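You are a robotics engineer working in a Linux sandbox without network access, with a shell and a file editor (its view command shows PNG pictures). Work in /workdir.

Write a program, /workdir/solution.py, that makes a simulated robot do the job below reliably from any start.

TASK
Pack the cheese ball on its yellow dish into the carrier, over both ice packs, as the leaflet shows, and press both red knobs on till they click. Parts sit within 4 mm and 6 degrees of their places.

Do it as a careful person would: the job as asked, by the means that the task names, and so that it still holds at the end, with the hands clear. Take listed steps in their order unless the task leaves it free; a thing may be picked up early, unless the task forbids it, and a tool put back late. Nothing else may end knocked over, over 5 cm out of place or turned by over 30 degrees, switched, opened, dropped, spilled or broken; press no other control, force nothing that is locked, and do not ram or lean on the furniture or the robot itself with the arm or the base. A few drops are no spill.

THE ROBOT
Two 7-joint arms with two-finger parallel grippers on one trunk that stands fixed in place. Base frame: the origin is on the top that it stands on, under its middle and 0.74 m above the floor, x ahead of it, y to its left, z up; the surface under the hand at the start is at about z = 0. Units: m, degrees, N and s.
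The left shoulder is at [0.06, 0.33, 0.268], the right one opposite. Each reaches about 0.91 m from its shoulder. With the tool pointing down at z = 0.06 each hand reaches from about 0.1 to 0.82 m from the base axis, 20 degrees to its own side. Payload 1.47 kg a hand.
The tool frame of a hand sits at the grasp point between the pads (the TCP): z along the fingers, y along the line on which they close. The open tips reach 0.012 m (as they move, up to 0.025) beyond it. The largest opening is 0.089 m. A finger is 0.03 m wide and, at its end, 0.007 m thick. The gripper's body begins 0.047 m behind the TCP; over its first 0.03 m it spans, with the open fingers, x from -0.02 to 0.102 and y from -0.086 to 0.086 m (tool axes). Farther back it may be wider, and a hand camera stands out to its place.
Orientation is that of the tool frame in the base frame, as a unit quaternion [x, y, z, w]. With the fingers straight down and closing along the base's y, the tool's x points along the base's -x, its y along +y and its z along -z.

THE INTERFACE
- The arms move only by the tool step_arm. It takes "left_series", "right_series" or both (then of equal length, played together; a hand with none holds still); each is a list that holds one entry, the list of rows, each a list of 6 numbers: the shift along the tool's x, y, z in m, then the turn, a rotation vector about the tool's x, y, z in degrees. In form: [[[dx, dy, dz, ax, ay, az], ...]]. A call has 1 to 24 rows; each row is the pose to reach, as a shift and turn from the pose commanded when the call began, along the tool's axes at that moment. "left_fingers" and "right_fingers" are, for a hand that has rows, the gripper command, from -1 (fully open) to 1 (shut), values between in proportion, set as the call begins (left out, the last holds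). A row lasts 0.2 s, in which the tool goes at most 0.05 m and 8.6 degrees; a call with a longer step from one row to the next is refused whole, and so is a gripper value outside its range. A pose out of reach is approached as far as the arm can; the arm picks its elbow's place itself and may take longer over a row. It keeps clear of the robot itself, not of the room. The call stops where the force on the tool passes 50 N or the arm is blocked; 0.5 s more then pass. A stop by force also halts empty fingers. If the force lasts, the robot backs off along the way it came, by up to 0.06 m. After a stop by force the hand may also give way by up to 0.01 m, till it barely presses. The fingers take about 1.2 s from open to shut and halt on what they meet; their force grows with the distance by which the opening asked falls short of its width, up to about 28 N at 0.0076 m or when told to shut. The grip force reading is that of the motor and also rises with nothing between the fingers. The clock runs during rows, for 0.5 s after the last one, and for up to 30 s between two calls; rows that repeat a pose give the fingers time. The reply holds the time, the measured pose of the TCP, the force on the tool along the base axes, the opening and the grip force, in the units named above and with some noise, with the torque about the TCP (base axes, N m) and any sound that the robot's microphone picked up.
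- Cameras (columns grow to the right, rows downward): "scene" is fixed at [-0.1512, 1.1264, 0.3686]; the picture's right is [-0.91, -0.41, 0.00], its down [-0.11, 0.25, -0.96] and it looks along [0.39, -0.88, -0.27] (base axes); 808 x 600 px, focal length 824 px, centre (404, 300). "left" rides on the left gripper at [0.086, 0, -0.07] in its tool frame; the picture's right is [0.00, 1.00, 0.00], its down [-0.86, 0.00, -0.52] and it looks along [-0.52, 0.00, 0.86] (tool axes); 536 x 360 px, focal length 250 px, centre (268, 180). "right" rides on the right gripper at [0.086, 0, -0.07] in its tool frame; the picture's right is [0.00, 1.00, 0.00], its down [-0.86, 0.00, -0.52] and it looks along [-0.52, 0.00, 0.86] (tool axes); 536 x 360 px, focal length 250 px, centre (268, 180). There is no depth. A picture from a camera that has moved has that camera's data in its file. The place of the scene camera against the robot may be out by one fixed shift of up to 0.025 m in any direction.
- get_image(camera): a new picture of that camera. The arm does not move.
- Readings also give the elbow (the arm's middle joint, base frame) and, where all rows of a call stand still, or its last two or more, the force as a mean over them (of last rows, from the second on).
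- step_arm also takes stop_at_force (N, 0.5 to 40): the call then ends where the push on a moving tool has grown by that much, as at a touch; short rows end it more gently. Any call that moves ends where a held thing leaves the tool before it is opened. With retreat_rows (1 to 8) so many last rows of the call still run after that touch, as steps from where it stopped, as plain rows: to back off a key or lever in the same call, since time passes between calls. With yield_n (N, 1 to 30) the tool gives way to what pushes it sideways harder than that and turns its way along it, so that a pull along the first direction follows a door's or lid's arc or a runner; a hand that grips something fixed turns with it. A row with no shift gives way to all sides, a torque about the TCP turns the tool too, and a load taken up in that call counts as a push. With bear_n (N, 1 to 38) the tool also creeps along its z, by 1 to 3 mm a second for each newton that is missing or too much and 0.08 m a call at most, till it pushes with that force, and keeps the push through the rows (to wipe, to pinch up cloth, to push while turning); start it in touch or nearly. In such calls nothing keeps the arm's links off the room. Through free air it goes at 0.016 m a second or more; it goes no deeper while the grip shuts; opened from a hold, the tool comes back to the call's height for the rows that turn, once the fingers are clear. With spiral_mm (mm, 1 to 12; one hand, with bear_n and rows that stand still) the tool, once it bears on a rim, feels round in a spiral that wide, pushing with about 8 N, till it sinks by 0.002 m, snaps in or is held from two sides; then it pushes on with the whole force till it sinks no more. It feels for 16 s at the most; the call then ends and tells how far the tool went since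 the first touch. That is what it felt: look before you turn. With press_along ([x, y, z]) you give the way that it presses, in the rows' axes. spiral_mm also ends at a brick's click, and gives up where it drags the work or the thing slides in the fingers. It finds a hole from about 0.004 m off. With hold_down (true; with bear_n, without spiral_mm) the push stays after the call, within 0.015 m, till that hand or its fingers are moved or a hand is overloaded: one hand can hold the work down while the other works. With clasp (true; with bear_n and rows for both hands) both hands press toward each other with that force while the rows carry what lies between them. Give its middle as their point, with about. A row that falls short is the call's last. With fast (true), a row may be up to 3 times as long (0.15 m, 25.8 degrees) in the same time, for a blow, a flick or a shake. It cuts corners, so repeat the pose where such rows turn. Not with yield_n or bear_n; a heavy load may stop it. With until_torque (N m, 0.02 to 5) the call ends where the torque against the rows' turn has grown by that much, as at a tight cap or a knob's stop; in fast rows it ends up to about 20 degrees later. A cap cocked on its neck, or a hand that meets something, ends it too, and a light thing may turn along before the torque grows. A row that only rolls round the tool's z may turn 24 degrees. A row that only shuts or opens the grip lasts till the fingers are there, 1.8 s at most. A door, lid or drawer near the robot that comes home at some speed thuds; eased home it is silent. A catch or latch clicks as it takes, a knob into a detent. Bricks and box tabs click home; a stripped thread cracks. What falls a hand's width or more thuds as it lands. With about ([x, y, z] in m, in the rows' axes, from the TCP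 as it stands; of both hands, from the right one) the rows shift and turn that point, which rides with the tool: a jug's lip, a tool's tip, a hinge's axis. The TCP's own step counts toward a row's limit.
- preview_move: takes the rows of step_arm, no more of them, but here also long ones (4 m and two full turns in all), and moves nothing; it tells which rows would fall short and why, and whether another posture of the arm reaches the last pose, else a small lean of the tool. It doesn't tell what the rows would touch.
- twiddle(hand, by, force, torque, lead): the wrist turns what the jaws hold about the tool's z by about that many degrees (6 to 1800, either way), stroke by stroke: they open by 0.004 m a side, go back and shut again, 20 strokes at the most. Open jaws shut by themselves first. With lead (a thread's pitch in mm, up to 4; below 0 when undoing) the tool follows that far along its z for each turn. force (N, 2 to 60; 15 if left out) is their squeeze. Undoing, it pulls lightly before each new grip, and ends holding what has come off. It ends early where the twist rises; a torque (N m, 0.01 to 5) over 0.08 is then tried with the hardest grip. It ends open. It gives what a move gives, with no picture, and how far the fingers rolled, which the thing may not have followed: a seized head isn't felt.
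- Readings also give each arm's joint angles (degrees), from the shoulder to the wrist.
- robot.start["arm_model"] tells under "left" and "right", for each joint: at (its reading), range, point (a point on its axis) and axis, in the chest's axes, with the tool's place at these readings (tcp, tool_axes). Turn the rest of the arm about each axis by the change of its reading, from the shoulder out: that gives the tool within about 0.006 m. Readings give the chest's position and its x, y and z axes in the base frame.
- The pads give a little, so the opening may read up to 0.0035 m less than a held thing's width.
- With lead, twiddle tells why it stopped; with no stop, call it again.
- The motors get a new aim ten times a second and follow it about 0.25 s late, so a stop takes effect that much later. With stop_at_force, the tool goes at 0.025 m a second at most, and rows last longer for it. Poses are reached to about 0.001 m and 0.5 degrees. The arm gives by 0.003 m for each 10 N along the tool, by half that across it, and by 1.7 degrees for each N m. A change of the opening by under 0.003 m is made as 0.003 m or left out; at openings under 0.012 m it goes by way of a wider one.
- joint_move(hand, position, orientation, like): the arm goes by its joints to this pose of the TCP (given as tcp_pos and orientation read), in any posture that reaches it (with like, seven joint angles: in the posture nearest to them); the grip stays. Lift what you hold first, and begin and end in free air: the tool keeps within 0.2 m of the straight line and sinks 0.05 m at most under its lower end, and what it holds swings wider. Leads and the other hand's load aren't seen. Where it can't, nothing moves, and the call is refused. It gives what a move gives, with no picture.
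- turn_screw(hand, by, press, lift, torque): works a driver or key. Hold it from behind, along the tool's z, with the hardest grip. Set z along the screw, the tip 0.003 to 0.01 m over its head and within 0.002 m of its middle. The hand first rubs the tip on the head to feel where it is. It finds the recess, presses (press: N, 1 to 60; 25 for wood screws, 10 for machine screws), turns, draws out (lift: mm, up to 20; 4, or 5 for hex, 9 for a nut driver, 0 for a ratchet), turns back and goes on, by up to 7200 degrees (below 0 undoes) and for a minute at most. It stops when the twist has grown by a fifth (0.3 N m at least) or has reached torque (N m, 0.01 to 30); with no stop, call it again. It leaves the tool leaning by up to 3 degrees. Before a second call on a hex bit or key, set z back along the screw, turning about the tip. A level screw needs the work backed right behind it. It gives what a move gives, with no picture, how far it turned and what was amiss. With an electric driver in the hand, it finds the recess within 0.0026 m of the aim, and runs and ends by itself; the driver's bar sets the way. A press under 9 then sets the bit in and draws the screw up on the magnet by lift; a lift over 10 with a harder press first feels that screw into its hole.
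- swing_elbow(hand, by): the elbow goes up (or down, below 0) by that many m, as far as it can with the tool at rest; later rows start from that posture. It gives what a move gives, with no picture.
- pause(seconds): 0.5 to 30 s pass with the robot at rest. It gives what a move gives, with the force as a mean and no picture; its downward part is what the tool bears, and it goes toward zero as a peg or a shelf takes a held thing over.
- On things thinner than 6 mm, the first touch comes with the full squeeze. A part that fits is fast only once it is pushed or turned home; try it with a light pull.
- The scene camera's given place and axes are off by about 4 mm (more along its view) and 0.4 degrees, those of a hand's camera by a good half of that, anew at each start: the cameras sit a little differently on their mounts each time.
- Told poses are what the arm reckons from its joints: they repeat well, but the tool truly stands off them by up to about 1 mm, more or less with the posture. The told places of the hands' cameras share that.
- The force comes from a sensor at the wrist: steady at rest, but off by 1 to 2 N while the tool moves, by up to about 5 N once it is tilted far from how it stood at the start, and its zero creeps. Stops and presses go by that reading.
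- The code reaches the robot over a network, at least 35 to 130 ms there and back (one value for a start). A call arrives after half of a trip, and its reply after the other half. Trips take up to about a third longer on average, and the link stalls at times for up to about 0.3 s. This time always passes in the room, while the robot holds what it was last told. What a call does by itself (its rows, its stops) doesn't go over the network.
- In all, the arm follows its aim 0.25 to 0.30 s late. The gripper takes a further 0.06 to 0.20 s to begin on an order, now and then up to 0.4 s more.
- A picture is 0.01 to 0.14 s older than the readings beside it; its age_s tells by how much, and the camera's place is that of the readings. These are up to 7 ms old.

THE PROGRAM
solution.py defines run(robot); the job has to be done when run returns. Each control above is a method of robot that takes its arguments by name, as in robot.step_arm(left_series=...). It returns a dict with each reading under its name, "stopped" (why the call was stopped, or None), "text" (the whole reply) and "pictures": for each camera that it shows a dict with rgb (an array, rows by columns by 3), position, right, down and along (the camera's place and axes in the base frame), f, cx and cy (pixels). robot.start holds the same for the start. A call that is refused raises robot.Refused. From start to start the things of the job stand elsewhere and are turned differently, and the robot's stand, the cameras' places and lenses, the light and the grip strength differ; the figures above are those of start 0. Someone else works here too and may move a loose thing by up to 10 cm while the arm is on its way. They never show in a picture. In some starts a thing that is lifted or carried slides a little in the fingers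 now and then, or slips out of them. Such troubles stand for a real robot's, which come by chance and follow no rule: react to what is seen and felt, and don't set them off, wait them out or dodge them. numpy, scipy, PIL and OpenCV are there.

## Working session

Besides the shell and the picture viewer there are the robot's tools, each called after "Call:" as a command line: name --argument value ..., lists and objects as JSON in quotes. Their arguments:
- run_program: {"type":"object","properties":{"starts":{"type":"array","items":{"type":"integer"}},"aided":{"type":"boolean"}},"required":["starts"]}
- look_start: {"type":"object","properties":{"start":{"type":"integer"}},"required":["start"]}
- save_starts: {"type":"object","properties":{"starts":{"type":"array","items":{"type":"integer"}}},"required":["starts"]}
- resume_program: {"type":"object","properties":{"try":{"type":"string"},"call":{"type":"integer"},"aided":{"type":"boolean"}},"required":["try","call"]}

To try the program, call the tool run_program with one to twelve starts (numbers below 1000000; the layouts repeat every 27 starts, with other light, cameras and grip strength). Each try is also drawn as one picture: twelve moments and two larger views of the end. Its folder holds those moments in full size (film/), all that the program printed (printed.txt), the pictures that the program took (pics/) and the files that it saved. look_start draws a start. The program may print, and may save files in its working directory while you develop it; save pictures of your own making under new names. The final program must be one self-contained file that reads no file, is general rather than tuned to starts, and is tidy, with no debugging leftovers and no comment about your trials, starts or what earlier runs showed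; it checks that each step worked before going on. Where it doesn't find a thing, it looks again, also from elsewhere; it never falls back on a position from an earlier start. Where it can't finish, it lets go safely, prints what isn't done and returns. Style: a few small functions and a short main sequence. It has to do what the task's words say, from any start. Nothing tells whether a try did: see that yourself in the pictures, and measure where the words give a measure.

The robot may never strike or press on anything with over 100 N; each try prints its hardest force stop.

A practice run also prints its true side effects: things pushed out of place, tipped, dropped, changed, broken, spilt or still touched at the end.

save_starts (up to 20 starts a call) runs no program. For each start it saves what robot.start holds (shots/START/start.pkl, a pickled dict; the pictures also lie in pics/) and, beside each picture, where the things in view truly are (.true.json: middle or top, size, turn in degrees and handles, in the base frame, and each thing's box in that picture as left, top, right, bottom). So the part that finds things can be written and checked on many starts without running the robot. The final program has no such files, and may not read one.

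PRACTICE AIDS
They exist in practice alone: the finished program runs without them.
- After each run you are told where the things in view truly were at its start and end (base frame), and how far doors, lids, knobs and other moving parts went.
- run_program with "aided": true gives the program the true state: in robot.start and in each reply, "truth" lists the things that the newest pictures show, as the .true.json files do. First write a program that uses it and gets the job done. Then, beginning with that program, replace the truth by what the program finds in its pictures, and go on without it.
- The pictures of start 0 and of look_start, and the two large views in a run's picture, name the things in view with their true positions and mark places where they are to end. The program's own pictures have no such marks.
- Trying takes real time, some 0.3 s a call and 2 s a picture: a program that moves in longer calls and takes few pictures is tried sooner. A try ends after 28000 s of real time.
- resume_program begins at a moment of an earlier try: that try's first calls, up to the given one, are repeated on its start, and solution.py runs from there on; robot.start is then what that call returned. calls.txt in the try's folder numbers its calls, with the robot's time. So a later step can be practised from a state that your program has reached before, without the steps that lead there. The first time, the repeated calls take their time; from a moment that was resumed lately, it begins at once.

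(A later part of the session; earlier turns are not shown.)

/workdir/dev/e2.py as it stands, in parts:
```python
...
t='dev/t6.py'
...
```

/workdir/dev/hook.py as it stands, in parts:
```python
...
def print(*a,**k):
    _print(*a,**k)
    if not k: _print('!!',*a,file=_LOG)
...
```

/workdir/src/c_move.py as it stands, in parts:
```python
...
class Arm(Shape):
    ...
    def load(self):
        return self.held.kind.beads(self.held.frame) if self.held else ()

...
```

```bash
cd /workdir && cat src/g_job.py
```

```text
# ---------------------------------------------------------------- planning

NEAR = .03      # the height over a part, or over its place, from which the last look is taken
PLAY = .029     # the play between the open fingers and a part on the table
SNUG = .012     # the same for a part that lies close to something else


@dataclass
class Berth:
    """Where a part is taken up or put down, with the postures at cruising height and just above it."""
    cost: float
    frame: np.ndarray = None
    postures: np.ndarray = None
    seat: np.ndarray = None     # the same frame as seen from the base, if it is a seat
    opening: float = 0.0


@dataclass
class Transfer:
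    cost: float
    arm: Arm
    part: Part
    hold: Hold
    source: Berth
    goal: Berth


def vantage(tool, kind):
    """The pose over a seat from which the base is seen well."""
    return pose(*kind.back * tool[:2, 0], kind.lift) @ tool


def berth(arm, kind, hold, places, space, play):
    """The one of these places (frame, seat) at which the arm stands best with this hold."""
    best, load, opening = Berth(np.inf), kind.beads(inv(hold.tool)), min(hold.width + play, .075)
    tips = block((-.015, .015), (-opening / 2, opening / 2), [tip_reach(hold.width)])
    for frame, seat in places:
        tool = frame @ hold.tool
        if tilt_of(tool) < 110 or abs(tool[2, 1]) > .6 or carry(tool, tips)[:, 2].min() < 0:
            continue
        hover = raised(tool, kind.lift) if seat is None else vantage(tool, kind)
        cost, run = arm.station([arm.top_of(hover, load), hover, tool], space, opening)
        if cost + 3 * abs(tool[2, 1]) < best.cost:
            best = Berth(cost + 3 * abs(tool[2, 1]), frame, run[:-1], seat, opening)
    return best


def source_of(cell, arm, part, hold):
    """Where the arm stands best to take up a part with this hold, its fingers well open if there is room."""
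    if part.held:
        return Berth(0 if arm.held is part else np.inf)
    places, options = [(frame, None) for frame in part.twins()], [(0, PLAY, False), (1, SNUG, False)]
    if part.askew:      # the fingers may have to reach into the carrier
        options.append((5, part.kind.slack, True))
    for extra, play, at_base in options:
        source = berth(arm, part.kind, hold, places, cell.space(arm, part, at_base), play)
        if source.cost < np.inf:
            return replace(source, cost=source.cost + extra)
    return Berth(np.inf)


def ways_to_take(cell, parts):
    """The ways in which one of these parts can be taken up, as transfers without a goal, the plainest first."""
    ways = [(arm, part, hold) for part in parts for arm in cell.arms
            for hold in ([Hold(0, inv(part.frame), arm.width)] if part.held else part.kind.holds())]
    for arm, part, hold in sorted(ways, key=lambda way: way[2].cost):
        source = source_of(cell, arm, part, hold)
        if source.cost < np.inf:
            yield Transfer(hold.cost + source.cost, arm, part, hold, source, None)


def cheapest(cell, ways, places):
    """The easiest transfer to one of these places, or None."""
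    best, seats = None, places[0][1] is not None
    for way in ways:
        if best and way.hold.cost > best.cost:
            break
        kind, space = way.part.kind, cell.space(way.arm, way.part, at_base=seats)
        goal = berth(way.arm, kind, way.hold, places, space, kind.slack if seats else PLAY)
        if way.cost + goal.cost < (best.cost if best else np.inf):
            best = replace(way, cost=way.cost + goal.cost, goal=goal)
    return best


def detour(cell, part, seats):
    """A transfer to a free spot on the table from which the part can get to a seat, or None."""
    kind, ways, later = part.kind, list(ways_to_take(cell, [part])), copy.copy(cell)
    later.loose = [other for other in cell.loose if other is not part]
    for (rank, rest), spot in itertools.product(enumerate(kind.rests), later.free_spots(kind)[:20]):
        stages = [[(frame @ each, None) for frame in Part(kind, spot).twins()]
                  for each in (rest, *kind.rests[:min(rank, 2)][::-1])]
        first = last = cheapest(cell, ways, stages[0])
        for places in stages[1:] + [seats]:
            last = last and cheapest(later, ways_to_take(later, [Part(kind, last.goal.frame)]), places)
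        if last:
            return first
    return None


def plan(cell, parts, by_table=False):
    """The next transfer of one of these parts: to a seat, or else by way of the table."""
    kind = parts[0].kind
    seats = [(cell.base.frame @ seat.frame @ pose(yaw=yaw), seat.frame @ pose(yaw=yaw))
             for seat in of_kind(kind, cell.todo) for yaw in kind.turns]
    ready = [part for part in parts if part.held or tilt_of(part.frame) < 45]
    transfer = None if by_table else cheapest(cell, ways_to_take(cell, ready), seats)
    if not (transfer and transfer.cost < 2) and cell.make_way():
        return plan(cell, parts, by_table)
    for part in parts:
        transfer = transfer or detour(cell, part, seats)
    if not transfer:
        raise Trouble(f"the {kind.name} cannot be brought to its place")
    return transfer


# ---------------------------------------------------------------- handling

# Where a part is tried in turn, beside where its seat was seen, if it does not go down.
HOPS = [(0, 0), (.002, 0), (-.002, 0), (.001, .0017), (-.001, -.0017), (-.001, .0017), (.001, -.0017),
        (.004, 0), (-.004, 0)]


def follow(views, spreads, screens=(), reaches=(22, 14, 8, 5, 3, 2)):
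    """Corrects the poses of parts from close by, and checks that they are about where they were."""
    before = {part: part.frame for part in spreads}
    shares = fit(views[-1:], spreads, screens, reaches)
    for part in spreads:
        if shares[part] < .25 or gap(part.frame, before[part])[0] > .025:
            part.frame = before[part]
            raise Trouble(f"the {part.kind.name} is not where it was")
    if len(views) > 1:
        fit(views, spreads, screens, (4, 3, 2))


def note_grip(arm):
    """Finds how a part sits in the fingers, and notes that for later."""
    view = arm.look()
    fit([view], {arm.held: IN_HAND}, (), (16, 8, 4, 2))
    arm.gripped, arm.mount = arm.held.frame, MOUNT @ nudge(view.error)


def check_grip(arm):
    """Takes a picture and finds the held part's new pose if it has slid or swung in the fingers."""
    view, part, shares = arm.look(), arm.held, {}
    steady = copy.copy(view)
    steady.camera = view.tool @ arm.mount
    pivot = Part(part.kind, arm.gripped, held=True).pivot()
    for drop, swing in itertools.product((0, .008), (0,) if part.kind is KNOB else (0, -7, 7, -15, 15, -25, 25)):
        slid = Part(part.kind, pivot @ pose(z=-drop, pitch=swing) @ inv(pivot) @ arm.gripped, held=True)
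        shares[slid] = fit([steady], {slid: SLIDING}, (), (12, 8, 4, 2), FIXED)[slid] - .1 * bool(drop or swing)
    best = max(shares, key=shares.get).frame
    shift, angle = gap(best, arm.gripped)
    part.frame = best if shift > .0015 or angle > 2 else arm.gripped
    return view


def leeway(arms, part):
    """The shift that takes a part off the foot of an arm, if it lies against one."""
    for arm in arms:
        away = part.kind.beads(part.frame)[:, :2] - arm.root[:2, 3]
        away = away[np.linalg.norm(away, axis=1).argmin()]
        if np.linalg.norm(away) < .085:
            return pose(*.012 * away / np.linalg.norm(away))
    return pose()


def pick(cell, transfer):
    """Takes a part up, by sight, and checks that the fingers have it."""
    arm, part, hold, kind = transfer.arm, transfer.part, transfer.hold, transfer.part.kind
    part.frame, views = transfer.source.frame, []
    arm.set_fingers(transfer.source.opening)
    arm.travel(transfer.source.postures, cell.space(arm, part))
    for height in (kind.lift, NEAR):
        views.append(arm.look())
        follow(views, {part: ASKEW if part.askew else RESTING})
        tool = part.frame @ hold.tool
        if part.lies_over(cell.base):       # the outer finger has to pass the base's wall
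            tool = pose(*.05 * (cell.base.frame - part.frame)[:2, 3]) @ tool
        near = pose(*-NEAR * tool[2, 1] * tool[:3, 1]) @ raised(tool, NEAR)
        if height > NEAR:
            arm.glide(raised(near, height - NEAR), near)
    if not arm.glide(near, tool, stride=.005, stop_at_force=8) or gap(arm.at, tool)[0] < .002:
        arm.set_fingers(0)
    if abs(arm.opening - hold.width) > .003:
        arm.set_fingers(transfer.source.opening)
        arm.glide(raised(tool, kind.lift))
        raise Trouble(f"the fingers missed the {kind.name}")
    away = leeway(cell.arms, part) @ arm.at
    cell.loose.remove(part)
    arm.held, arm.width, part.frame, part.held = part, hold.width, inv(hold.tool), True
    note_grip(arm)
    arm.glide(raised(away, .003), raised(away, kind.lift), stride=.008)


def bring(cell, transfer):
    """Carries the held part over its goal; if it has swung in the fingers, the goal is chosen anew."""
    arm, part = transfer.arm, transfer.part
    for _ in range(3):
        arm.travel(transfer.goal.postures, cell.space(arm, at_base=transfer.goal.seat is not None))
        check_grip(arm)
        if gap(part.frame, inv(transfer.hold.tool))[1] < 6:
            return transfer.goal
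        transfer = plan(cell, [part], by_table=transfer.goal.seat is None)
    raise Trouble(f"the {part.kind.name} keeps moving in the fingers")


def height_over(arm, frame):
    return (arm.at @ arm.held.frame - frame)[2, 3]


def lower(arm, frame, start=NEAR):
    """Lowers the held part to this frame till it touches."""
    tool = frame @ inv(arm.held.frame)
    arm.glide(raised(tool, start), raised(tool, -.01), stride=.002, stop_at_force=5)


def sink(arm, frame):
    """Lowers the held part into its seat, trying a little to each side if it does not go down."""
    start = NEAR
    for x, y in HOPS:
        lower(arm, frame @ pose(x, y), start)
        if height_over(arm, frame) < .004:
            if arm.held.kind.tuck:
                arm.glide(pose(*-arm.held.kind.tuck * frame[:3, 0]) @ arm.at, stride=.001)
            return True
        start = height_over(arm, frame) + .005
        arm.glide(raised(arm.at, .005))
    return False


def thread(arm, frame):
    """Lowers the held knob onto its pin, feeling for the pin if it does not go on at once."""
    lower(arm, frame)
    for way in (dict(yield_n=1), dict(spiral_mm=4)):
        if height_over(arm, frame) > .006:
            arm.bear(8, 15, **way)
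    return height_over(arm, frame) < .006


def release(arm, opening):
    kind = arm.let_go(opening).kind
    arm.glide(raised(arm.at, kind.lift), vantage(arm.at, kind), stride=.008)


def seat(cell, arm, goal):
    """Brings the held part down into its seat, by sight and by feel, and tells whether it went home."""
    part, base, views = arm.held, Part(GUIDE, cell.base.frame), []
    for height in (part.kind.lift, NEAR):
        views.append(check_grip(arm))
        follow(views, {part: IN_HAND, base: RESTING}, [part])
        tool = base.frame @ goal.seat @ inv(part.frame)
        if height > NEAR:
            arm.glide(raised(tool, height), raised(tool, NEAR), stop_at_force=5)
    cell.base.frame, arm.heard = base.frame, ""
    if (thread if part.kind is KNOB else sink)(arm, base.frame @ goal.seat):
        return True
    arm.glide(raised(arm.at, .02), raised(tool, part.kind.lift), vantage(tool, part.kind))
    return False


def press(arm):
    """Presses straight down, harder each time till a click is heard, eases off, and tells whether one was."""
    def clicked():
        return "snap" in arm.heard or "click" in arm.heard
    for force in (12, 24, 37):
        if not clicked():
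            arm.bear(force)
    arm.bear(2)
    return clicked()


def fasten(arm, opening):
    """Presses the held knob on and lets it go; if it has not clicked, presses on its head. Tells whether it did."""
    knob, clicked = arm.held, press(arm)
    release(arm, opening)
    if not clicked:
        head = pose(*carry(knob.frame, (0, 0, .022)), yaw_of(arm.at @ DOWN)) @ DOWN @ pose(z=-tip_reach(0))
        arm.set_fingers(0)
        arm.glide(raised(head, .02), raised(head, -.005), stride=.002, stop_at_force=5)
        clicked = press(arm)
        arm.glide(raised(arm.at, KNOB.lift))
    return clicked


def place(cell, transfer):
    """Puts the held part where the transfer leads, and books it as packed once it is seen or heard to be."""
    arm, part, kind, goal = transfer.arm, transfer.part, transfer.part.kind, bring(cell, transfer)
    if goal.seat is None:
        lower(arm, goal.frame)
        release(arm, goal.opening)
        part.frame, part.askew = goal.frame, False
        cell.loose.append(part)
        return
    if not any(seat(cell, arm, goal) for _ in range(2)):
        raise Trouble(f"the {kind.name} does not go home")
    if kind is KNOB:
        cell.clicks += fasten(arm, goal.opening)
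        part.frame = cell.base.frame @ goal.seat
    else:
        release(arm, goal.opening)
        base, part.frame = Part(GUIDE, cell.base.frame), cell.base.frame @ goal.seat
        follow([arm.look()], {part: SET_DOWN, base: RESTING}, [part], (8, 5, 3, 2))
        cell.base.frame = base.frame
    if not cell.book(part, slack=3 if kind is KNOB else 1.7):
        raise Trouble(f"the {kind.name} seems to sit off its place")


def move(cell, parts, by_table=False):
    """Takes one of these parts a step further; if it is left standing on its end, it is laid flat at once."""
    transfer = plan(cell, parts, by_table)
    if not transfer.part.held:
        pick(cell, transfer)
    place(cell, transfer)
    if tilt_of(transfer.part.frame) > 45 and transfer.part.middle()[2, 3] > .05:
        cell.park()
        move(cell, [transfer.part])


def put_aside(cell):
    """Sets a part that is still held down on the table."""
    for arm in cell.arms:
        if arm.held:
            move(cell, [arm.held], by_table=True)


def pack(cell, kind):
    """Packs the parts of one kind; after a mishap it starts afresh, with a closer look at how they lie."""
    parts, mishaps = [], 0
    for _ in range(16):
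        try:
            put_aside(cell)
            cell.survey(thorough=mishaps > 3)
            if mishaps or not of_kind(kind, cell.loose):
                cell.search(kind, [part.frame for part in parts])
                for part in of_kind(kind, cell.loose):
                    if part.askew and kind is not KNOB:
                        cell.book(part)
            parts = of_kind(kind, cell.loose) or parts
            if of_kind(kind, cell.loose):
                move(cell, [part for part in parts if part.askew] or parts)
            elif of_kind(kind, cell.todo):
                raise Trouble(f"the {kind.name} is nowhere to be seen")
        except Trouble as trouble:
            print(f"Trying again: {trouble}.")
            mishaps += 1
        if not of_kind(kind, cell.todo):
            return
    raise Trouble(f"the {kind.name} could not be packed")


def withdraw(cell):
    """Sets down what is still held, on a free spot or else right below the hand, and parks the arms."""
    for attempt in range(4):
        try:
            for arm in cell.arms:
                if arm.held and attempt > 1:
                    arm.glide(raised(arm.at, -arm.at[2, 3]), stop_at_force=5)
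                    release(arm, arm.width + SNUG)
            put_aside(cell)
            cell.park()
            return
        except Trouble as trouble:
            print(f"Trying again: {trouble}.")
    print("The arms could not be parked.")


def run(robot):
    cell = Cell(robot)
    try:
        for kind in ORDER:
            pack(cell, kind)
        print("The carrier is packed;", "both knobs have clicked." if cell.clicks == 2 else "a knob has not clicked.")
    except Trouble as trouble:
        print(f"Giving up: {trouble}. Not packed: {', '.join(seat.kind.name for seat in cell.todo)}.")
    withdraw(cell)
```

```bash
cd /workdir && cat src/e_see.py; cat dev/hook.py; cat dev/drop2.py
```

```text
# ---------------------------------------------------------------- seeing

# For each colour: the mix of R, G and B that shows its edges, its hue and how far that may be off.
COLOURS = {"teal": ((-1, .5, .5), 186, 11), "blue": ((-1, 0, 1), 209, 11),
           "red": ((1, -.5, -.5), 3, 10), "yellow": ((.5, .5, -1), 44, 7)}
# Faint tints, which have no hue to go by: the dome's clear wall, and teal that is seen through it.
TINTS = {"clear": (-1, 0, 1), "misty": (-1, 2, -1)}
# How far a pose may be expected to be off: shifts in m, then turns in rad.
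CAMERA_SPREAD = np.array([.002, .002, .002, .004, .004, .004])
ANYWHERE = np.array([.03, .03, .0003, .001, .001, .3])
RESTING = np.array([.008, .008, .0003, .001, .001, .02])
SET_DOWN = np.array([.003, .003, .003, .02, .03, .03])
ASKEW = np.array([.01, .01, .003, .03, .03, .1])
TUMBLED = np.array([.03, .03, .02, .2, .2, .3])
IN_HAND = np.array([.002, .0003, .0007, .005, .012, .005])
SLIDING = np.array([.0015, .0003, .006, .005, .08, .005])
FIXED = np.full(6, 1e-6)
MOUNT = pose(.0857, 0, -.0705, yaw=90, roll=-31.12)      # a hand camera in its tool's frame
TABLE_WIDTH = 1.18
CELL = .004
GRID = np.moveaxis(np.mgrid[-.1:.9:CELL, -.9:.9:CELL, 0:1], 0, -1)[:, :, 0]


def finger_blocks(opening):
    side, tip = opening / 2, tip_reach(opening)
    finger = [*block((-.0165, .0165), (side - .002, side + .010), [tip + .002]),
              *block((-.0165, .0165), (side - .002, side + .016), [tip - .055])]
    knuckle = block((-.021, .021), (side - .008, side + .04), (tip - .048, -.065))
    return [np.array(corners) * (1, s, 1) for corners in (finger, knuckle) for s in (1, -1)]


def sample(image, pixels, border=0):
    x, y = np.float32(pixels[..., 0]), np.float32(pixels[..., 1])
    return cv2.remap(image, x, y, cv2.INTER_LINEAR, borderValue=border)


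class View:
    """A white-balanced picture with its camera, and the fingers that hide part of it."""

    def __init__(self, picture, arm):
        rgb = picture["rgb"].astype(np.float32) + 1
        _, saturation, value = cv2.split(cv2.cvtColor(rgb / 256, cv2.COLOR_RGB2HSV))
        grey = rgb[(saturation < .3) & (value > .25)]
        if len(grey):
            rgb /= np.median(grey / grey.mean(1, keepdims=True), 0)
        self.rgb, self.side, self.tool, self.layers = cv2.GaussianBlur(rgb, (0, 0), .7), arm.side, arm.at, {}
        self.focal, self.centre = picture["f"], np.array([picture["cx"], picture["cy"]]) - .5
        self.camera, self.error = arm.at @ MOUNT, np.zeros(6)
        self.hidden = np.zeros(rgb.shape[:2], np.uint8)
        self.cover(finger_blocks(arm.opening), arm.at)

    def pixels(self, points):
        """Pixels of points that are given in the camera's frame."""
        return self.centre + self.focal * points[..., :2] / np.maximum(points[..., 2:], .005)

    def hide(self, part):
        self.cover([corners for _, corners in part.kind.pieces], part.frame)

    def cover(self, blocks, frame):
        for corners in blocks:
            hull = cv2.convexHull(self.pixels(carry(inv(self.camera) @ frame, corners)).astype(np.int32))
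            cv2.fillConvexPoly(self.hidden, hull, 1)
            cv2.polylines(self.hidden, [hull], True, 1, 5)

    def layer(self, colour):
        """A picture that is high on this colour, and the mask of the pixels that have it."""
        if colour not in self.layers:
            if colour in COLOURS:
                mix, wanted, slack = COLOURS[colour]
                hue, saturation, value = cv2.split(cv2.cvtColor(self.rgb / 256, cv2.COLOR_RGB2HSV))
                mask = (np.abs(wrap(hue - wanted)) < slack) & (saturation > .3) & (value > .06)
                self.layers[colour] = self.rgb @ np.float32(mix) / 150, mask.astype(np.float32)
            elif colour in TINTS:
                self.layers[colour] = cv2.GaussianBlur(self.rgb @ np.float32(TINTS[colour]), (0, 0), 1.2) / 30, None
            else:
                self.layers[colour] = np.log(self.rgb[..., :2].sum(2) + 20) * (-1 if colour == "hole" else 1), None
        return self.layers[colour]

    def slopes_on(self, colour, height):
        """A colour's sharp edges on a level plane as gradients of like strength; NaN out of sight."""
        image, mask = self.layer(colour)
        spots = self.pixels(carry(inv(self.camera), GRID + (0, 0, height)))
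        flat = sample(image if mask is None else mask, spots, np.nan)
        flat[sample(self.hidden, spots, 1) > 0] = np.nan
        slopes = np.array(np.gradient(flat))
        if mask is None:
            slopes -= [cv2.medianBlur(np.nan_to_num(slope), 5) for slope in slopes]
        return slopes / (np.hypot(*slopes) + (.04 if mask is None else .2))


def edge_map(views, colour, height):
    slopes = np.array([view.slopes_on(colour, height) for view in views])
    return np.nansum(slopes, 0) / np.sqrt(np.maximum(np.isfinite(slopes).sum(0), 1))


def outline(view, pieces):
    """Visible points on the outlines of pieces in the camera's frame: (colour, points, pixels, normals)."""
    hulls = []
    for colour, corners in pieces:
        spots = view.pixels(corners)
        order = cv2.convexHull(spots.astype(np.float32), returnPoints=False).ravel()
        if colour == "hole":        # one sees through it only where its two rims overlap
            order = (order + len(corners) // 2) % len(corners)
        sides = np.roll(spots[order], -1, 0) - spots[order]
        lengths = np.linalg.norm(sides, axis=1) + 1e-9
        normals = np.c_[sides[:, 1], -sides[:, 0]] / lengths[:, None]
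        if corners[:, 2].min() > .02 and len(order) > 2:
            hulls.append((colour, corners[order], np.sum(spots[order] * normals, 1), lengths, normals))
    for hull in hulls:
        colour, corners, _, lengths, normals = hull
        along = np.interp(np.arange(1, lengths.sum(), 2.5), np.r_[0, lengths.cumsum()], np.arange(len(lengths) + 1))
        side, share = along.astype(int), (along % 1)[:, None]
        points = corners[side] * (1 - share) + np.roll(corners, -1, 0)[side] * share
        spots, normals = view.pixels(points), normals[side]
        seen = np.all((spots > 3) & (spots < np.array(view.hidden.shape[::-1]) - 4), 1) & (colour != "cover")
        seen[seen] = view.hidden[spots[seen, 1].astype(int), spots[seen, 0].astype(int)] == 0
        for other in hulls:
            if other is not hull and other[0] in (colour, "cover"):
                outside = ((spots + 2 * normals) @ other[4].T - other[2]).max(1)
                seen &= outside > (3 if other[0] == "cover" else 0)
        if seen.any():
            yield colour, points[seen], spots[seen], normals[seen]


def edge_offsets(view, colour, spots, normals, reach):
    """How far along each normal the colour ends, in pixels; NaN where it shows no edge."""
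    steps = np.arange(-reach - 3, reach + 4)
    lines = spots[:, None] + steps[:, None] * normals[:, None]
    image, mask = view.layer(colour)
    profile = sample(image, lines, np.nan)
    fall = np.nan_to_num(profile[:, 1:-3] - profile[:, 3:-1])
    merit = fall * np.exp(-.5 * (steps[2:-2] / reach) ** 2) * (sample(view.hidden, lines, 1)[:, 2:-2] == 0)
    if mask is not None:
        share = sample(mask, lines)
        merit *= share[:, :-4] - share[:, 4:] > .4
    best = merit[:, 1:-1].argmax(1) + 1
    before, peak, after, chosen = (a[np.arange(len(spots)), best + k]
                                   for a, k in ((fall, -1), (fall, 0), (fall, 1), (merit, 0)))
    fine = np.clip((after - before) / np.maximum(4 * peak - 2 * before - 2 * after, 1e-6), -1, 1)
    return np.where((chosen > 0) & (peak > .035), steps[2:-2][best] + fine, np.nan)


def edge_equations(view, error, part, change, screens, reach):
    """For points on a part's outline: how far their edges lie off, and how they move with camera and part."""
    room = inv(view.camera @ nudge(error))
    pivot = room @ (view.tool if part.held else pose()) @ part.pivot() @ nudge(change)
    placed = pivot @ inv(part.pivot()) @ part.frame
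    pieces = [(colour, carry(placed, corners)) for colour, corners in part.kind.pieces]
    for screen in screens:
        placed = room @ (view.tool @ screen.frame if screen.held else screen.frame)
        pieces += [("cover", carry(placed, corners)) for colour, corners in screen.kind.pieces if colour != "clear"]
    for colour, points, spots, normals in outline(view, pieces):
        pull = view.focal / points[:, 2:] * np.c_[normals, -np.sum(normals * points[:, :2], 1) / points[:, 2]]
        yield (edge_offsets(view, colour, spots, normals, reach), -np.c_[pull, np.cross(points, pull)],
               np.c_[pull @ pivot[:3, :3], np.cross(points - pivot[:3, 3], pull) @ pivot[:3, :3]])


def fit(views, spreads, screens=(), reaches=(10, 6, 3, 2), mount=CAMERA_SPREAD):
    """Moves parts (the keys of spreads) till their outlines lie on the edges in the views.

    The errors of the cameras' places are found along with them. Screens are parts that may hide
    the others, foremost first. Returns for each part the share of its outline that lies on an edge,
    along its ends or along its sides, whichever is less.
    """
    slots = {key: slice(6 * i, 6 * i + 6) for i, key in enumerate([*spreads, "left", "right"])}
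    spread = np.concatenate([*spreads.values(), mount, mount])
    values = np.zeros(len(spread))
    for reach in reaches:
        misses, slopes, owners = [np.zeros(0)], [np.zeros((0, len(values)))], []
        for part, view in ((part, view) for part in spreads for view in (views[-1:] if part.held else views)):
            before = list(itertools.takewhile(lambda screen: screen is not part, screens))
            for miss, by_camera, by_part in edge_equations(view, values[slots[view.side]], part,
                                                           values[slots[part]], before, reach):
                misses.append(miss)
                slopes.append(np.zeros((len(miss), len(values))))
                slopes[-1][:, slots[part]], slopes[-1][:, slots[view.side]] = by_part, by_camera
                owners += [part] * len(miss)
        misses, slopes = np.nan_to_num(np.concatenate(misses), nan=1e4), np.vstack(slopes)
        step = np.zeros(len(values))
        for scale in np.geomspace(reach, max(reach / 5, .6), 5):
            weights = .2 / (1 + ((misses - slopes @ step) / scale) ** 2) ** 2
            step = np.linalg.solve(slopes.T @ (slopes * weights[:, None]) + np.diag(spread ** -2),
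                                   slopes.T @ (weights * misses) - values / spread ** 2)
        values = values + step
    for view in views:
        view.error = values[slots[view.side]]
    shares = {}
    for part in spreads:
        part.frame = part.pivot() @ nudge(values[slots[part]]) @ inv(part.pivot()) @ part.frame
        own = np.array([owner is part for owner in owners], bool)
        hits = np.abs(misses - slopes @ step)[own] < 1.3
        ends = np.argmax(np.abs(slopes[own, slots[part]][:, :2]), 1) == 0
        shares[part] = min(hits.sum() / (12 if part.kind is KNOB else 50),
                           *((hits[side].sum() + 3) / (side.sum() + 3) for side in (ends, ~ends)))
    return shares


def guesses(views, kind, count, allowed, height=0.0):
    """Level poses at this height at which the footprint of a part matches the views best."""
    colour = kind.pieces[0][0]
    field = edge_map(views, colour, height + kind.level)
    bulge = cv2.GaussianBlur(-np.gradient(field[0], axis=0) - np.gradient(field[1], axis=1), (0, 0), 1)
    footprint = [corners[np.abs(corners[:, 2] - kind.level) < .05] for name, corners in kind.pieces if name == colour]
    yaws = {20: [0], 180: range(0, 180, 5), 360: range(-12, 13, 3)}[kind.period]
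    half = int(np.linalg.norm(np.vstack(footprint)[:, :2], axis=1).max() / CELL) + 2
    scores = []
    for yaw in yaws:
        stamp = np.zeros((2 * half + 1,) * 2, np.float32)
        for corners in footprint:
            spots = (carry(pose(yaw=yaw), corners)[:, 1::-1] / CELL + half) * 16
            cv2.fillConvexPoly(stamp, cv2.convexHull(spots.astype(np.int32)), 1, shift=4)
        scores.append(cv2.filter2D(bulge, -1, stamp, borderType=cv2.BORDER_CONSTANT))
    best, turned = np.max(scores, 0), np.argmax(scores, 0)
    peaks = np.argwhere((best == cv2.dilate(best, np.ones((9, 9)))) & (best > .4))
    frames = (pose(*GRID[i, j, :2], height, yaws[turned[i, j]])
              for i, j in sorted(peaks, key=lambda peak: -best[tuple(peak)]))
    return list(itertools.islice(filter(allowed, frames), count))


def detect(views, kind, count, allowed):
    """Up to so many parts of this kind that show on the table, the clearest first."""
    shares = {}
    for frame in guesses(views, kind, 6, allowed):
        shares.update(fit(views, {Part(kind, frame): ANYWHERE}))
    found, least = [], .02 if kind is KNOB else .045
    for part in sorted(shares, key=shares.get, reverse=True):
        if shares[part] > .42 and all(apart(part.frame, other.frame) > least for other in found):
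            found.append(part)
    return found[:count]


def attitudes(kind, askew):
    """The poses from which to try how a part lies, as seen from where it would stand upright."""
    if kind is KNOB:
        return [KNOB.rests[0], KNOB.rests[2]] + [pose(yaw=yaw) @ KNOB.rests[1] for yaw in range(0, 360, 45)]
    tilts = [(0, 0), (15, 0), (-15, 0), (0, 18), (0, -18), (0, 90)] if askew else [(0, 0)]
    return [pose(z=kind.level, pitch=pitch, roll=roll) @ pose(z=-kind.level) for pitch, roll in tilts]


def print_side(views, frame):
    """Positive if an ice pack in this frame has its print on its top face, negative if on the other."""
    face, votes = np.moveaxis(np.mgrid[-.045:.045:.0015, -.016:.016:.002, 0:1], 0, -1)[:, :, 0], 0.0
    for view in views:
        eye = (inv(frame) @ view.camera)[:3, 3] - (0, 0, .0106)
        spots = view.pixels(carry(inv(view.camera) @ frame, face + (0, 0, .0212 * (eye[2] > 0))))
        pale = sample(view.rgb[..., 0] / view.rgb[..., 2], spots, np.nan)
        pale[sample(view.hidden, spots, 1) > 0] = np.nan
        detail = np.abs(pale[4:] + pale[:-4] - 2 * pale[2:-2])
        if np.isfinite(detail).mean() > .3:
            votes += eye[2] / np.linalg.norm(eye) * np.clip(np.log(np.nanmedian(detail) / .015 + 1e-6), -1, 1)
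    return votes


def identify(views, kind, base, allowed):
    """The part of this kind that shows best in close views, however it lies, or None."""
    shares = {}
    for height in (0, .005, .025, .045, .065) if views else ():
        for frame, attitude in itertools.product(guesses(views, kind, 3, allowed, height), attitudes(kind, height > 0)):
            part = Part(kind, frame @ attitude, askew=height > 0)
            spread = {part: TUMBLED if part.askew else ANYWHERE}
            share = fit(views, spread, (), (20, 14, 10, 6))[part] > .08 and fit(views, spread)[part]
            off_table = part.middle()[2, 3] > kind.level + .005 or part.lies_over(base)
            if share > .42 and allowed(part.middle()) and off_table == part.askew:
                shares[part] = share - .1 * part.askew
    best = max(shares, key=shares.get, default=None)
    if best and kind is PACK and print_side(views, best.frame) < 0:
        best.frame = best.frame @ rolled(180)
    return best


def table_edges(views):
    """Where the table top ends, as dark lines show it: its far edge, and its right and left edges."""
    def darkness(slope):
        return maximum_filter1d(np.maximum(np.convolve(slope, [1, 1, 0, -1, -1], "same"), 0), 3)
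    slopes = edge_map(views, "white", 0)
    xs, ys, width = GRID[:, 0, 0], GRID[0, :, 1], round(TABLE_WIDTH / CELL)
    lines = darkness(slopes[1, (xs > 0) & (xs < .65)].mean(0))
    right = np.argmax(lines[:-width] * lines[width:] * (ys[:-width] < -.42) * (ys[width:] > .35))
    lines = darkness(slopes[0, :, right:right + width].mean(1))
    return xs[np.argmax(lines * (xs > .6))], ys[right], ys[right + width]

# ---- dev hooks
import pickle as _pk, traceback as _tb
_LOG=open('log.txt','w')
def log(*a):
    print(*a,file=_LOG); _LOG.flush()
np.set_printoptions(precision=4,suppress=True,linewidth=200)
_KN={'carrier base':'base','ice pack':'ice pack','carrier shelf':'shelf','cheese ball dish':'dish','carrier dome':'dome','locking knob':'knob','leaflet':'leaflet'}
_MID={'base':.0305,'ice pack':.011,'shelf':.018,'dish':.047,'dome':.068,'knob':.011}
class Spy:
    def __init__(s,robot): s._r=robot; s.start=robot.start; s.Refused=robot.Refused; s.n=0; s.shots=[]; s.fits=[]; s.slides=[]; s.idents=[]; s.last=robot.start; s.truth=None
    def __getattr__(s,name):
        f=getattr(s._r,name)
        def g(**k):
            s.n+=1
            try: r=f(**k)
            except s.Refused as e:
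                log(s.n,name,'REFUSED',e,{a:b for a,b in k.items() if 'series' not in a}); raise
            side=k.get('hand') or k.get('camera') or ('left' if 'left_series' in k else 'right')
            if name=='get_image':
                log(s.n,name,side,'shot',len(s.shots)); s.truth=r.get('truth')
                s.shots.append(dict(n=s.n,side=side,pic=dict(r['pictures'][side]),truth=r.get('truth'),rd={a:b for a,b in s.last.items() if a not in('pictures','text','truth','arm_model')}))
                return r
            s.last=r
            if name=='pause': return r
            extra=[l[:110] for l in r['text'].split('\n') if not l.startswith(('hardest','stops so','left_','right_','clock','chest','left joints','right joints','head pan','truth'))]
            dq=np.abs(np.array(k['like'])-r[side+'_joint angles']).max().round(1) if 'like' in k else ''
            if 'like' in k:
                e=[chain(np.array(q,float))[3][0] for q in (k['like'],r[side+'_joint angles'])]; dq=f"{dq} de {1000*np.linalg.norm(e[0]-e[1]):.0f}"
            log(s.n,f"{r['clock']:.1f}",name[:4],side[0],r[side+'_tcp_pos'],*(('q',np.round(r[side+'_joint angles']).astype(int).tolist(),dq) if 'like' in k else ()),'F',r[side+'_wrist_force'],*(('M',r[side+'_wrist_torque'],'w',r[side+'_gripper_width'],r[side+'_finger_force']) if 'like' not in k else ()),{a:(round(b,3) if isinstance(b,float) else b) for a,b in k.items() if a not in('left_series','right_series','hand','position','orientation','like','press_along')} or '',extra or '')
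            return r
        return g
    def dump(s):
        for sh in s.shots: sh['pic']['rgb']=cv2.imencode('.png',sh['pic']['rgb'])[1]
        _pk.dump((s.shots,s.fits),open('shots.pkl','wb')); _pk.dump(s.slides,open('slides.pkl','wb')); _pk.dump(s.idents,open('idents.pkl','wb'))
_SPY=None
def _err(part,tool):
    fr=tool@part.frame if part.held else part.frame
    T=[t for t in _SPY.truth or () if _KN.get(t['name'])==part.kind.name]
    if not T: return ''
    c=carry(fr,(0,0,_MID[part.kind.name])); t=min(T,key=lambda t:np.linalg.norm(c-t['centre']))
    return f"err {np.round(1000*(c-t['centre']),1)} yaw {wrap(yaw_of(fr)-t['yaw'],180) if part.kind is not KNOB else 0:.1f} tilt {np.degrees(np.arccos(min(fr[2,2],1))):.1f}/{t.get('tilt')}"
_look=Arm.look
def _look2(self):
    v=_look(self); v.shot=len(_SPY.shots)-1; return v
Arm.look=_look2
_fit,_follow=fit,follow
def follow(views,spreads,screens=(),*aa):
    global fit
    def f2(views,spreads,screens=(),*a,**k):
        b={p:p.frame for p in spreads}; sh=_fit(views,spreads,screens,*a,**k)
        _SPY.fits.append(dict(shots=[v.shot for v in views],parts=[(p.kind.name,b[p],p.frame,p.held) for p in spreads]))
        for p in spreads:
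            d=inv(b[p])@p.frame
            log(f"  FIT{len(_SPY.fits)-1} {p.kind.name}{' held' if p.held else ''} share {sh[p]:.2f} moved {np.round(1000*d[:3,3],1)} {np.round(Rotation.from_matrix(d[:3,:3]).as_rotvec(degrees=True),1)}",_err(p,views[-1].tool))
        return sh
    fit=f2
    try: return _follow(views,spreads,screens,*aa)
    finally: fit=_fit
_cg,_ng=check_grip,note_grip
def _rel(shot,tool,part):
    sh=_SPY.shots[shot]; T=[t for t in sh['truth'] or () if _KN.get(t['name'])==part.kind.name]
    if not T: return None
    c=carry(tool@part.frame,(0,0,_MID[part.kind.name])); t=min(T,key=lambda t:np.linalg.norm(c-t['centre']))
    return carry(inv(tool),t['centre']),t.get('tilt')
def note_grip(arm):
    _ng(arm); arm.first=len(_SPY.shots)-1; arm.r0=_rel(arm.first,arm.at,arm.held)
def check_grip(arm):
    part=arm.held; b=part.frame; view=_cg(arm)
    r0,r1=arm.r0,_rel(view.shot,view.tool,part)
    _SPY.slides.append(dict(first=arm.first,shot=view.shot,kind=part.kind.name,gripped=arm.gripped,before=b,after=part.frame))
    ts=r0 and r1 and np.linalg.norm(r1[0]-r0[0])>.0025
    if ts or part.frame is not arm.gripped:
        d=gap(part.frame,arm.gripped); log('  SLID',part.kind.name,f'{1000*d[0]:.1f}mm {d[1]:.1f}deg shot',view.shot,'TRUE' if ts else '',np.round(1000*(r1[0]-r0[0]),1) if r0 and r1 else '','after',_err(part,view.tool))
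    return view
_id=identify
def identify(views,kind,base,allowed):
    r=_id(views,kind,base,allowed); _SPY.idents.append(dict(shots=[v.shot for v in views],kind=kind.name))
    log('  IDENT',kind.name,[v.shot for v in views],[(np.round(p.frame[:3,3],3).tolist(),p.askew,_err(p,None)) for p in filter(None,[r])]); return r
_lower=lower
def lower(arm,frame,*a,**k):
    _lower(arm,frame,*a,**k); log(f'  LOWER {arm.held.kind.name} above {1000*height_over(arm,frame):.1f}')
_thread=thread
def thread(arm,frame):
    r=_thread(arm,frame); log(f'  THREAD above {1000*height_over(arm,frame):.1f}',np.round(1000*(arm.at@arm.held.frame-frame)[:2,3],1)); return r
_plan=plan
def plan(cell,*a,**k):
    log('  SURVEY',[(p.kind.name,*np.round(p.frame[:2,3],3).tolist(),round(yaw_of(p.frame))) for p in [cell.base]+cell.loose],np.round(cell.edges,3) if len(cell.todo)==7 else '')
    t=_plan(cell,*a,**k); log('=====',t.part.kind.name,t.arm.side,'cost',round(t.cost,2),'lean',round(np.degrees(np.arctan2(t.hold.tool[2,0],-t.hold.tool[2,2]))),'x',round(t.hold.tool[0,3],3),'w',t.hold.width,'goal tilt',round(tilt_of(t.goal.frame)),'open',t.source.opening,'TO TABLE' if t.goal.seat is None else ''); return t
_print=print
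def print(*a,**k):
    _print(*a,**k)
    if not k: _print('!!',*a,file=_LOG)
_run=run
def run(robot):
    global _SPY
    _SPY=Spy(robot)
    try: _run(_SPY)
    except Exception: log('!!',_tb.format_exc()); raise
    finally: _SPY.dump()

# ---- dev: self-made drops over the seat
_RG=np.random.default_rng(); _LEFT=dict(_DROPS)
_seat=seat
def seat(cell,arm,goal):
    k=arm.held.kind
    if _LEFT.get(k.name,0)>0 and _RG.random()<.85:
        _LEFT[k.name]-=1; near=raised(cell.base.frame@goal.seat@inv(arm.held.frame),k.lift); s=_RG.uniform(0,1)
        arm.glide(pose(*s*(near-arm.at)[:3,3])@arm.at); log('  DROP',k.name,round(s,2))
        o={f'{arm.side}_series':[np.zeros((2,6)).tolist()]}
        arm.robot.step_arm(**o,**{f'{arm.side}_fingers':1-2*(arm.width+.012)/.089}); arm.note(arm.robot.step_arm(**o,**{f'{arm.side}_fingers':1.0}))
    return _seat(cell,arm,goal)
ORDER_=ORDER
_pack=pack
def pack(cell,kind):
    if ORDER.index(kind)<=_UPTO: _pack(cell,kind)
```

```bash
cd /workdir && ls runs | tail -8; ls runs/029_*253* | head; cat dev/ed.py; cat dev/pic.py
```

```text
027_start249
027_start250
028_start239
028_start242
029_start251
029_start253
029_start256
029_start259
calls.txt
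film
film.png
idents.pkl
log.txt
pics
printed.txt
shots.pkl
slides.pkl
solution.py
def sub(p,*pairs):
    s=open(p).read()
    for a,b in zip(pairs[::2],pairs[1::2]):
        assert s.count(a)==1,(p,a,s.count(a)); s=s.replace(a,b)
    open(p,'w').write(s)
def between(p,a,b):
    s=open(p).read(); i=s.index(a); return s[i:s.index(b,i)] if b else s[i:]
import sys,pickle,cv2,numpy as np
S,F=pickle.load(open(f'runs/{sys.argv[1]}/shots.pkl','rb'))
ims=[cv2.imdecode(S[int(i)]['pic']['rgb'],1) for i in sys.argv[2:]]
ims+=[ims[0]*0]*(len(ims)%2)
im=np.vstack([np.hstack(ims[i:i+2]) for i in range(0,len(ims),2)])
cv2.imwrite('/tmp/p.png',np.clip(im[...,::-1]*1.3,0,255).astype(np.uint8))
```

```bash
cd /workdir && grep -n "=====\|!!\|IDENT\|DROP" runs/029_start253/log.txt | cut -c1-220 | head -50
```

```text
15:===== ice pack right cost 0.09 lean 0 x -0.0 w 0.053 goal tilt 0 open 0.075 
36:  DROP ice pack 0.61
40:!! Trying again: the ice pack slipped out of the fingers.
93:  IDENT ice pack [17, 18, 19] [([0.17, -0.022, 0.0], False, 'err [0.2 0.3 0.1] yaw -0.5 tilt 0.0/0')]
110:  IDENT ice pack [20, 21, 22] [([0.46, -0.198, 0.011], True, 'err [-0.1  0.7  2.2] yaw -0.5 tilt 2.7/3')]
117:===== ice pack right cost 5.01 lean 0 x -0.0 w 0.053 goal tilt 0 open 0.057999999999999996 
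118:===== ice pack right cost 5.01 lean 0 x -0.0 w 0.053 goal tilt 0 open 0.057999999999999996 
132:!! Trying again: the fingers missed the ice pack.
187:  IDENT ice pack [34, 35, 36] [([0.17, -0.022, 0.0], False, 'err [0.3 0.2 0.1] yaw -0.5 tilt 0.0/0')]
204:  IDENT ice pack [37, 38, 39] [([0.46, -0.198, 0.012], True, 'err [-0.   1.   2.7] yaw -0.6 tilt 3.2/3')]
211:===== ice pack right cost 5.06 lean 0 x -0.0 w 0.053 goal tilt 0 open 0.057999999999999996 
212:===== ice pack right cost 5.06 lean 0 x -0.0 w 0.053 goal tilt 0 open 0.057999999999999996 
226:!! Trying again: the fingers missed the ice pack.
281:  IDENT ice pack [51, 52, 53] [([0.17, -0.022, 0.0], False, 'err [-0.   0.3  0.1] yaw -0.5 tilt 0.0/0')]
298:  IDENT ice pack [54, 55, 56] [([0.46, -0.198, 0.011], True, 'err [-0.2  0.9  2. ] yaw -0.6 tilt 3.0/3')]
305:===== ice pack right cost 5.05 lean 0 x -0.0 w 0.053 goal tilt 0 open 0.057999999999999996 
306:===== ice pack right cost 5.05 lean 0 x -0.0 w 0.053 goal tilt 0 open 0.057999999999999996 
320:!! Trying again: the fingers missed the ice pack.
375:  IDENT ice pack [68, 69, 70] [([0.17, -0.022, 0.0], False, 'err [0.  0.3 0.1] yaw -0.6 tilt 0.0/0')]
392:  IDENT ice pack [71, 72, 73] [([0.459, -0.198, 0.011], True, 'err [-0.3  0.9  2.1] yaw -0.6 tilt 3.1/3')]
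399:===== ice pack right cost 5.08 lean 0 x -0.0 w 0.053 goal tilt 0 open 0.057999999999999996 
400:===== ice pack right cost 5.08 lean 0 x -0.0 w 0.053 goal tilt 0 open 0.057999999999999996 
414:!! Trying again: the fingers missed the ice pack.
469:  IDENT ice pack [85, 86, 87] [([0.17, -0.022, 0.0], False, 'err [-0.1  0.2  0.1] yaw -0.5 tilt 0.0/0')]
486:  IDENT ice pack [88, 89, 90] [([0.46, -0.198, 0.012], True, 'err [0.  0.8 2.6] yaw -0.5 tilt 3.4/3')]
493:===== ice pack right cost 5.08 lean 0 x -0.0 w 0.053 goal tilt 0 open 0.057999999999999996 
494:===== ice pack right cost 5.08 lean 0 x -0.0 w 0.053 goal tilt 0 open 0.057999999999999996 
508:!! Trying again: the fingers missed the ice pack.
563:  IDENT ice pack [102, 103, 104] [([0.17, -0.022, 0.0], False, 'err [-0.1  0.3  0.1] yaw -0.5 tilt 0.0/0')]
580:  IDENT ice pack [105, 106, 107] [([0.46, -0.197, 0.011], True, 'err [-0.4  0.1  2.2] yaw -0.6 tilt 2.9/3')]
587:===== ice pack right cost 5.03 lean 0 x -0.0 w 0.053 goal tilt 0 open 0.057999999999999996 
588:===== ice pack right cost 5.03 lean 0 x -0.0 w 0.053 goal tilt 0 open 0.057999999999999996 
602:!! Trying again: the fingers missed the ice pack.
657:  IDENT ice pack [119, 120, 121] [([0.17, -0.022, 0.0], False, 'err [0.1 0.1 0.1] yaw -0.5 tilt 0.0/0')]
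674:  IDENT ice pack [122, 123, 124] [([0.46, -0.198, 0.011], True, 'err [ 0.1 -0.1  2.3] yaw -0.6 tilt 3.1/3')]
681:===== ice pack right cost 5.06 lean 0 x -0.0 w 0.053 goal tilt 0 open 0.057999999999999996 
682:===== ice pack right cost 5.06 lean 0 x -0.0 w 0.053 goal tilt 0 open 0.057999999999999996 
696:!! Trying again: the fingers missed the ice pack.
751:  IDENT ice pack [136, 137, 138] [([0.17, -0.022, 0.0], False, 'err [-0.   0.4  0.1] yaw -0.5 tilt 0.0/0')]
768:  IDENT ice pack [139, 140, 141] [([0.46, -0.198, 0.011], True, 'err [-0.3  0.   2.2] yaw -0.6 tilt 3.1/3')]
775:===== ice pack right cost 5.07 lean 0 x -0.0 w 0.053 goal tilt 0 open 0.057999999999999996 
776:===== ice pack right cost 5.07 lean 0 x -0.0 w 0.053 goal tilt 0 open 0.057999999999999996 
790:!! Trying again: the fingers missed the ice pack.
845:  IDENT ice pack [153, 154, 155] [([0.17, -0.022, 0.0], False, 'err [0.1 0.3 0.1] yaw -0.5 tilt 0.0/0')]
862:  IDENT ice pack [156, 157, 158] [([0.461, -0.197, 0.012], True, 'err [-0.2  0.4  2.5] yaw -0.6 tilt 3.2/3')]
869:===== ice pack right cost 5.05 lean 0 x -0.0 w 0.053 goal tilt 0 open 0.057999999999999996 
870:===== ice pack right cost 5.05 lean 0 x -0.0 w 0.053 goal tilt 0 open 0.057999999999999996 
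891:  DROP ice pack 0.92
895:!! Trying again: the ice pack slipped out of the fingers.
950:  IDENT ice pack [172, 173, 174] [([0.17, -0.022, 0.0], False, 'err [0.1 0.5 0.1] yaw -0.5 tilt 0.0/0')]
```

```bash
cd /workdir && sed -n '117,132p;211,226p;869,892p' runs/029_start253/log.txt | cut -c1-260; python - <<'E'
import pickle
S,F=pickle.load(open('/workdir/runs/029_start253/shots.pkl','rb'))
for i in (23,24,25):
    print(i,[(t['name'],t['centre'],t.get('yaw'),t.get('tilt')) for t in S[i]['truth'] if t['name'] in('ice pack','carrier base')])
E
python dev/pic.py 029_start253 23 24
```

```text
===== ice pack right cost 5.01 lean 0 x -0.0 w 0.053 goal tilt 0 open 0.057999999999999996 
===== ice pack right cost 5.01 lean 0 x -0.0 w 0.053 goal tilt 0 open 0.057999999999999996 
129 264.6 step r [-0.0049, -0.1986, 0.6157] F [-0.5, 0.3, -0.5] M [-0.04, -0.08, 0.01] w 0.0576 0.0 {'right_fingers': -0.303} 
130 266.4 join r [0.2343, -0.018, 0.447] q [46, -12, 14, 92, -1, 108, -38] 0.6 de 1 F [-0.4, 0.2, -0.3]  
131 268.4 join r [0.46, -0.1966, 0.2114] q [17, -7, 3, 128, -2, 60, -75] 2.3 de 2 F [-0.5, 0.1, -0.3]  
132 273.6 step r [0.4599, -0.1961, 0.1002] F [-0.2, 0.2, -0.2] M [-0.01, -0.03, 0.0] w 0.0576 0.0 {'stop_at_force': 8} 
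134 get_image right shot 23
  FIT3 ice pack share 1.00 moved [-0.6 -0.5  1.5] [ 0.1 -0.7 -0.1] err [-0.6  1.4  1.3] yaw -0.6 tilt 3.3/3
135 276.6 step r [0.4568, -0.195, 0.0708] F [-0.5, 0.2, -0.1] M [-0.03, -0.08, 0.0] w 0.0576 0.0  
137 get_image right shot 24
  FIT4 ice pack share 0.98 moved [ 0.2 -0.2  0.4] [0.  0.2 0. ] err [-0.8  1.2  1.7] yaw -0.6 tilt 3.1/3
  FIT5 ice pack share 0.99 moved [-0.  -0.2  0.2] [-0.1 -0.1  0. ] err [-0.9  1.2  1.9] yaw -0.6 tilt 3.2/3
138 279.9 step r [0.4578, -0.1955, 0.0557] F [-0.7, -0.4, 0.4] M [0.04, -0.09, -0.01] w 0.0576 0.0 {'stop_at_force': 8} ['stopped in row 7 (right hand): the force on the tool changed by as much as was asked; the commanded pose now l']
139 280.9 step r [0.4568, -0.1947, 0.0558] F [-0.3, 0.1, -0.2] M [0.01, -0.05, 0.0] w 0.0576 0.1 {'right_fingers': -0.303} 
140 282.5 step r [0.4574, -0.1956, 0.1017] F [-0.6, 0.1, -0.7] M [-0.01, -0.1, 0.0] w 0.0576 0.1  
!! Trying again: the fingers missed the ice pack.
===== ice pack right cost 5.06 lean 0 x -0.0 w 0.053 goal tilt 0 open 0.057999999999999996 
===== ice pack right cost 5.06 lean 0 x -0.0 w 0.053 goal tilt 0 open 0.057999999999999996 
230 487.9 step r [-0.0047, -0.1987, 0.6156] F [-0.1, 0.2, -0.7] M [-0.03, -0.04, 0.0] w 0.0576 0.0 {'right_fingers': -0.303} 
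231 489.8 join r [0.2341, -0.0193, 0.4468] q [45, -12, 15, 92, -1, 108, 52] 0.7 de 1 F [-0.3, 0.3, -0.8]  
232 491.7 join r [0.4608, -0.1967, 0.2121] q [15, -7, 5, 127, -2, 62, 105] 0.8 de 0 F [-0.2, 0.5, 0.1]  
233 497.0 step r [0.4594, -0.1946, 0.099] F [-0.3, 0.4, -0.3] M [-0.04, -0.03, 0.01] w 0.0576 0.0 {'stop_at_force': 8} 
235 get_image right shot 40
  FIT6 ice pack share 0.58 moved [-0.9 -0.2  2.4] [-0.1 -0.1  0.1] err [0.3 0.3 1.9] yaw -0.5 tilt 2.7/3
236 500.0 step r [0.4585, -0.1964, 0.0721] F [-0.2, 0.0, -0.4] M [0.0, -0.03, 0.0] w 0.0576 0.1  
238 get_image right shot 41
  FIT7 ice pack share 0.54 moved [0.2 0.2 0.7] [-0.1  0.3  0.1] err [0.1 0.6 2.6] yaw -0.4 tilt 3.0/3
  FIT8 ice pack share 0.54 moved [-0.  -0.   0.3] [-0.1 -0.1 -0. ] err [0.1 0.6 2.9] yaw -0.4 tilt 2.9/3
239 503.3 step r [0.4588, -0.1957, 0.0561] F [-0.6, -0.1, 0.4] M [-0.03, -0.06, -0.02] w 0.0576 0.1 {'stop_at_force': 8} ['stopped in row 7 (right hand): the force on the tool changed by as much as was asked; the commanded pose now l']
240 504.4 step r [0.459, -0.1955, 0.0562] F [-0.5, 0.4, -0.1] M [-0.06, -0.05, 0.0] w 0.0576 0.1 {'right_fingers': -0.303} 
241 506.0 step r [0.4574, -0.1963, 0.1027] F [-0.1, 0.1, -0.6] M [-0.02, -0.01, -0.01] w 0.0576 0.0  
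!! Trying again: the fingers missed the ice pack.
===== ice pack right cost 5.05 lean 0 x -0.0 w 0.053 goal tilt 0 open 0.057999999999999996 
===== ice pack right cost 5.05 lean 0 x -0.0 w 0.053 goal tilt 0 open 0.057999999999999996 
937 2058.8 step r [-0.0046, -0.1987, 0.6162] F [-0.5, 1.1, -1.3] M [-0.18, -0.09, -0.03] w 0.0576 0.0 {'right_fingers': -0.303} 
938 2060.6 join r [0.233, -0.0174, 0.447] q [44, -12, 16, 91, -1, 109, -38] 0.9 de 2 F [-0.3, 1.4, -1.4]  
939 2062.4 join r [0.4604, -0.1961, 0.2119] q [12, -7, 7, 127, -2, 62, -75] 0.4 de 0 F [-0.4, 1.2, -1.2]  
940 2067.7 step r [0.4619, -0.1952, 0.1] F [-0.1, 1.0, -1.3] M [-0.13, -0.01, -0.01] w 0.0576 0.1 {'stop_at_force': 8} 
942 get_image right shot 159
  FIT27 ice pack share 1.00 moved [-0.2 -0.4  1.8] [ 0.4 -0.6  0.1] err [-0.7  0.8  1.2] yaw -0.6 tilt 3.5/3
943 2070.7 step r [0.4581, -0.1938, 0.0714] F [-0.4, 0.9, -1.4] M [-0.12, -0.05, 0.0] w 0.0576 0.0  
945 get_image right shot 160
  FIT28 ice pack share 0.91 moved [0.1 0.2 0.7] [0.3 0.4 0. ] err [-0.5  0.7  1.9] yaw -0.5 tilt 3.1/3
  FIT29 ice pack share 0.95 moved [0.  0.1 0.3] [ 0.2 -0.1 -0. ] err [-0.4  0.7  2.2] yaw -0.6 tilt 3.2/3
946 2074.2 step r [0.4585, -0.1946, 0.0418] F [-0.3, 0.7, -1.1] M [-0.09, -0.03, -0.01] w 0.0576 0.1 {'stop_at_force': 8} 
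947 2075.6 step r [0.4587, -0.1947, 0.0423] F [-0.4, 0.6, -0.9] M [-0.14, -0.01, -0.03] w 0.0535 27.0 {'right_fingers': 1.0} 
949 get_image right shot 161
950 2079.6 step r [0.4587, -0.1952, 0.1021] F [-0.4, 1.2, -2.6] M [-0.16, -0.07, -0.01] w 0.0535 27.3  
951 2080.8 join r [0.4582, -0.195, 0.2121] q [20, -8, 0, 128, -4, 61, -73] 0.1 de 0 F [-0.6, 1.0, -3.2]  
952 2083.3 join r [0.4607, -0.2112, 0.211] q [13, -8, 4, 129, -1, 60, 13] 5.0 de 4 F [-0.8, 1.2, -2.9]  
953 2085.9 join r [0.4627, -0.2269, 0.2101] q [16, -9, -2, 130, 0, 59, 100] 0.4 de 0 F [-0.8, 0.9, -3.1]  
954 2091.3 step r [0.4638, -0.2263, 0.0961] F [-0.6, 1.1, -2.9] M [-0.14, -0.08, -0.01] w 0.0535 26.3 {'stop_at_force': 8} 
956 get_image right shot 162
957 2094.3 step r [0.4602, -0.1851, 0.0962] F [-0.3, 0.9, -2.8] M [-0.1, -0.03, -0.01] w 0.0533 26.7  
  DROP ice pack 0.92
958 2095.5 step r [0.46, -0.1849, 0.0965] F [-0.6, 0.8, -1.1] M [-0.1, -0.08, -0.01] w 0.0648 0.0 {'right_fingers': -0.461} 
23 [('carrier base', [0.418, -0.185, 0.031], -86.0, 0), ('ice pack', [0.17, -0.022, 0.011], -3.0, 0), ('ice pack', [0.46, -0.198, 0.02], 96.0, 3)]
24 [('carrier base', [0.418, -0.185, 0.031], -86.0, 0), ('ice pack', [0.17, -0.022, 0.011], -3.0, 0), ('ice pack', [0.46, -0.198, 0.02], 96.0, 3)]
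25 [('carrier base', [0.418, -0.185, 0.031], -86.0, 0), ('ice pack', [0.17, -0.022, 0.011], -3.0, 0), ('ice pack', [0.46, -0.198, 0.02], 96.0, 3)]
```

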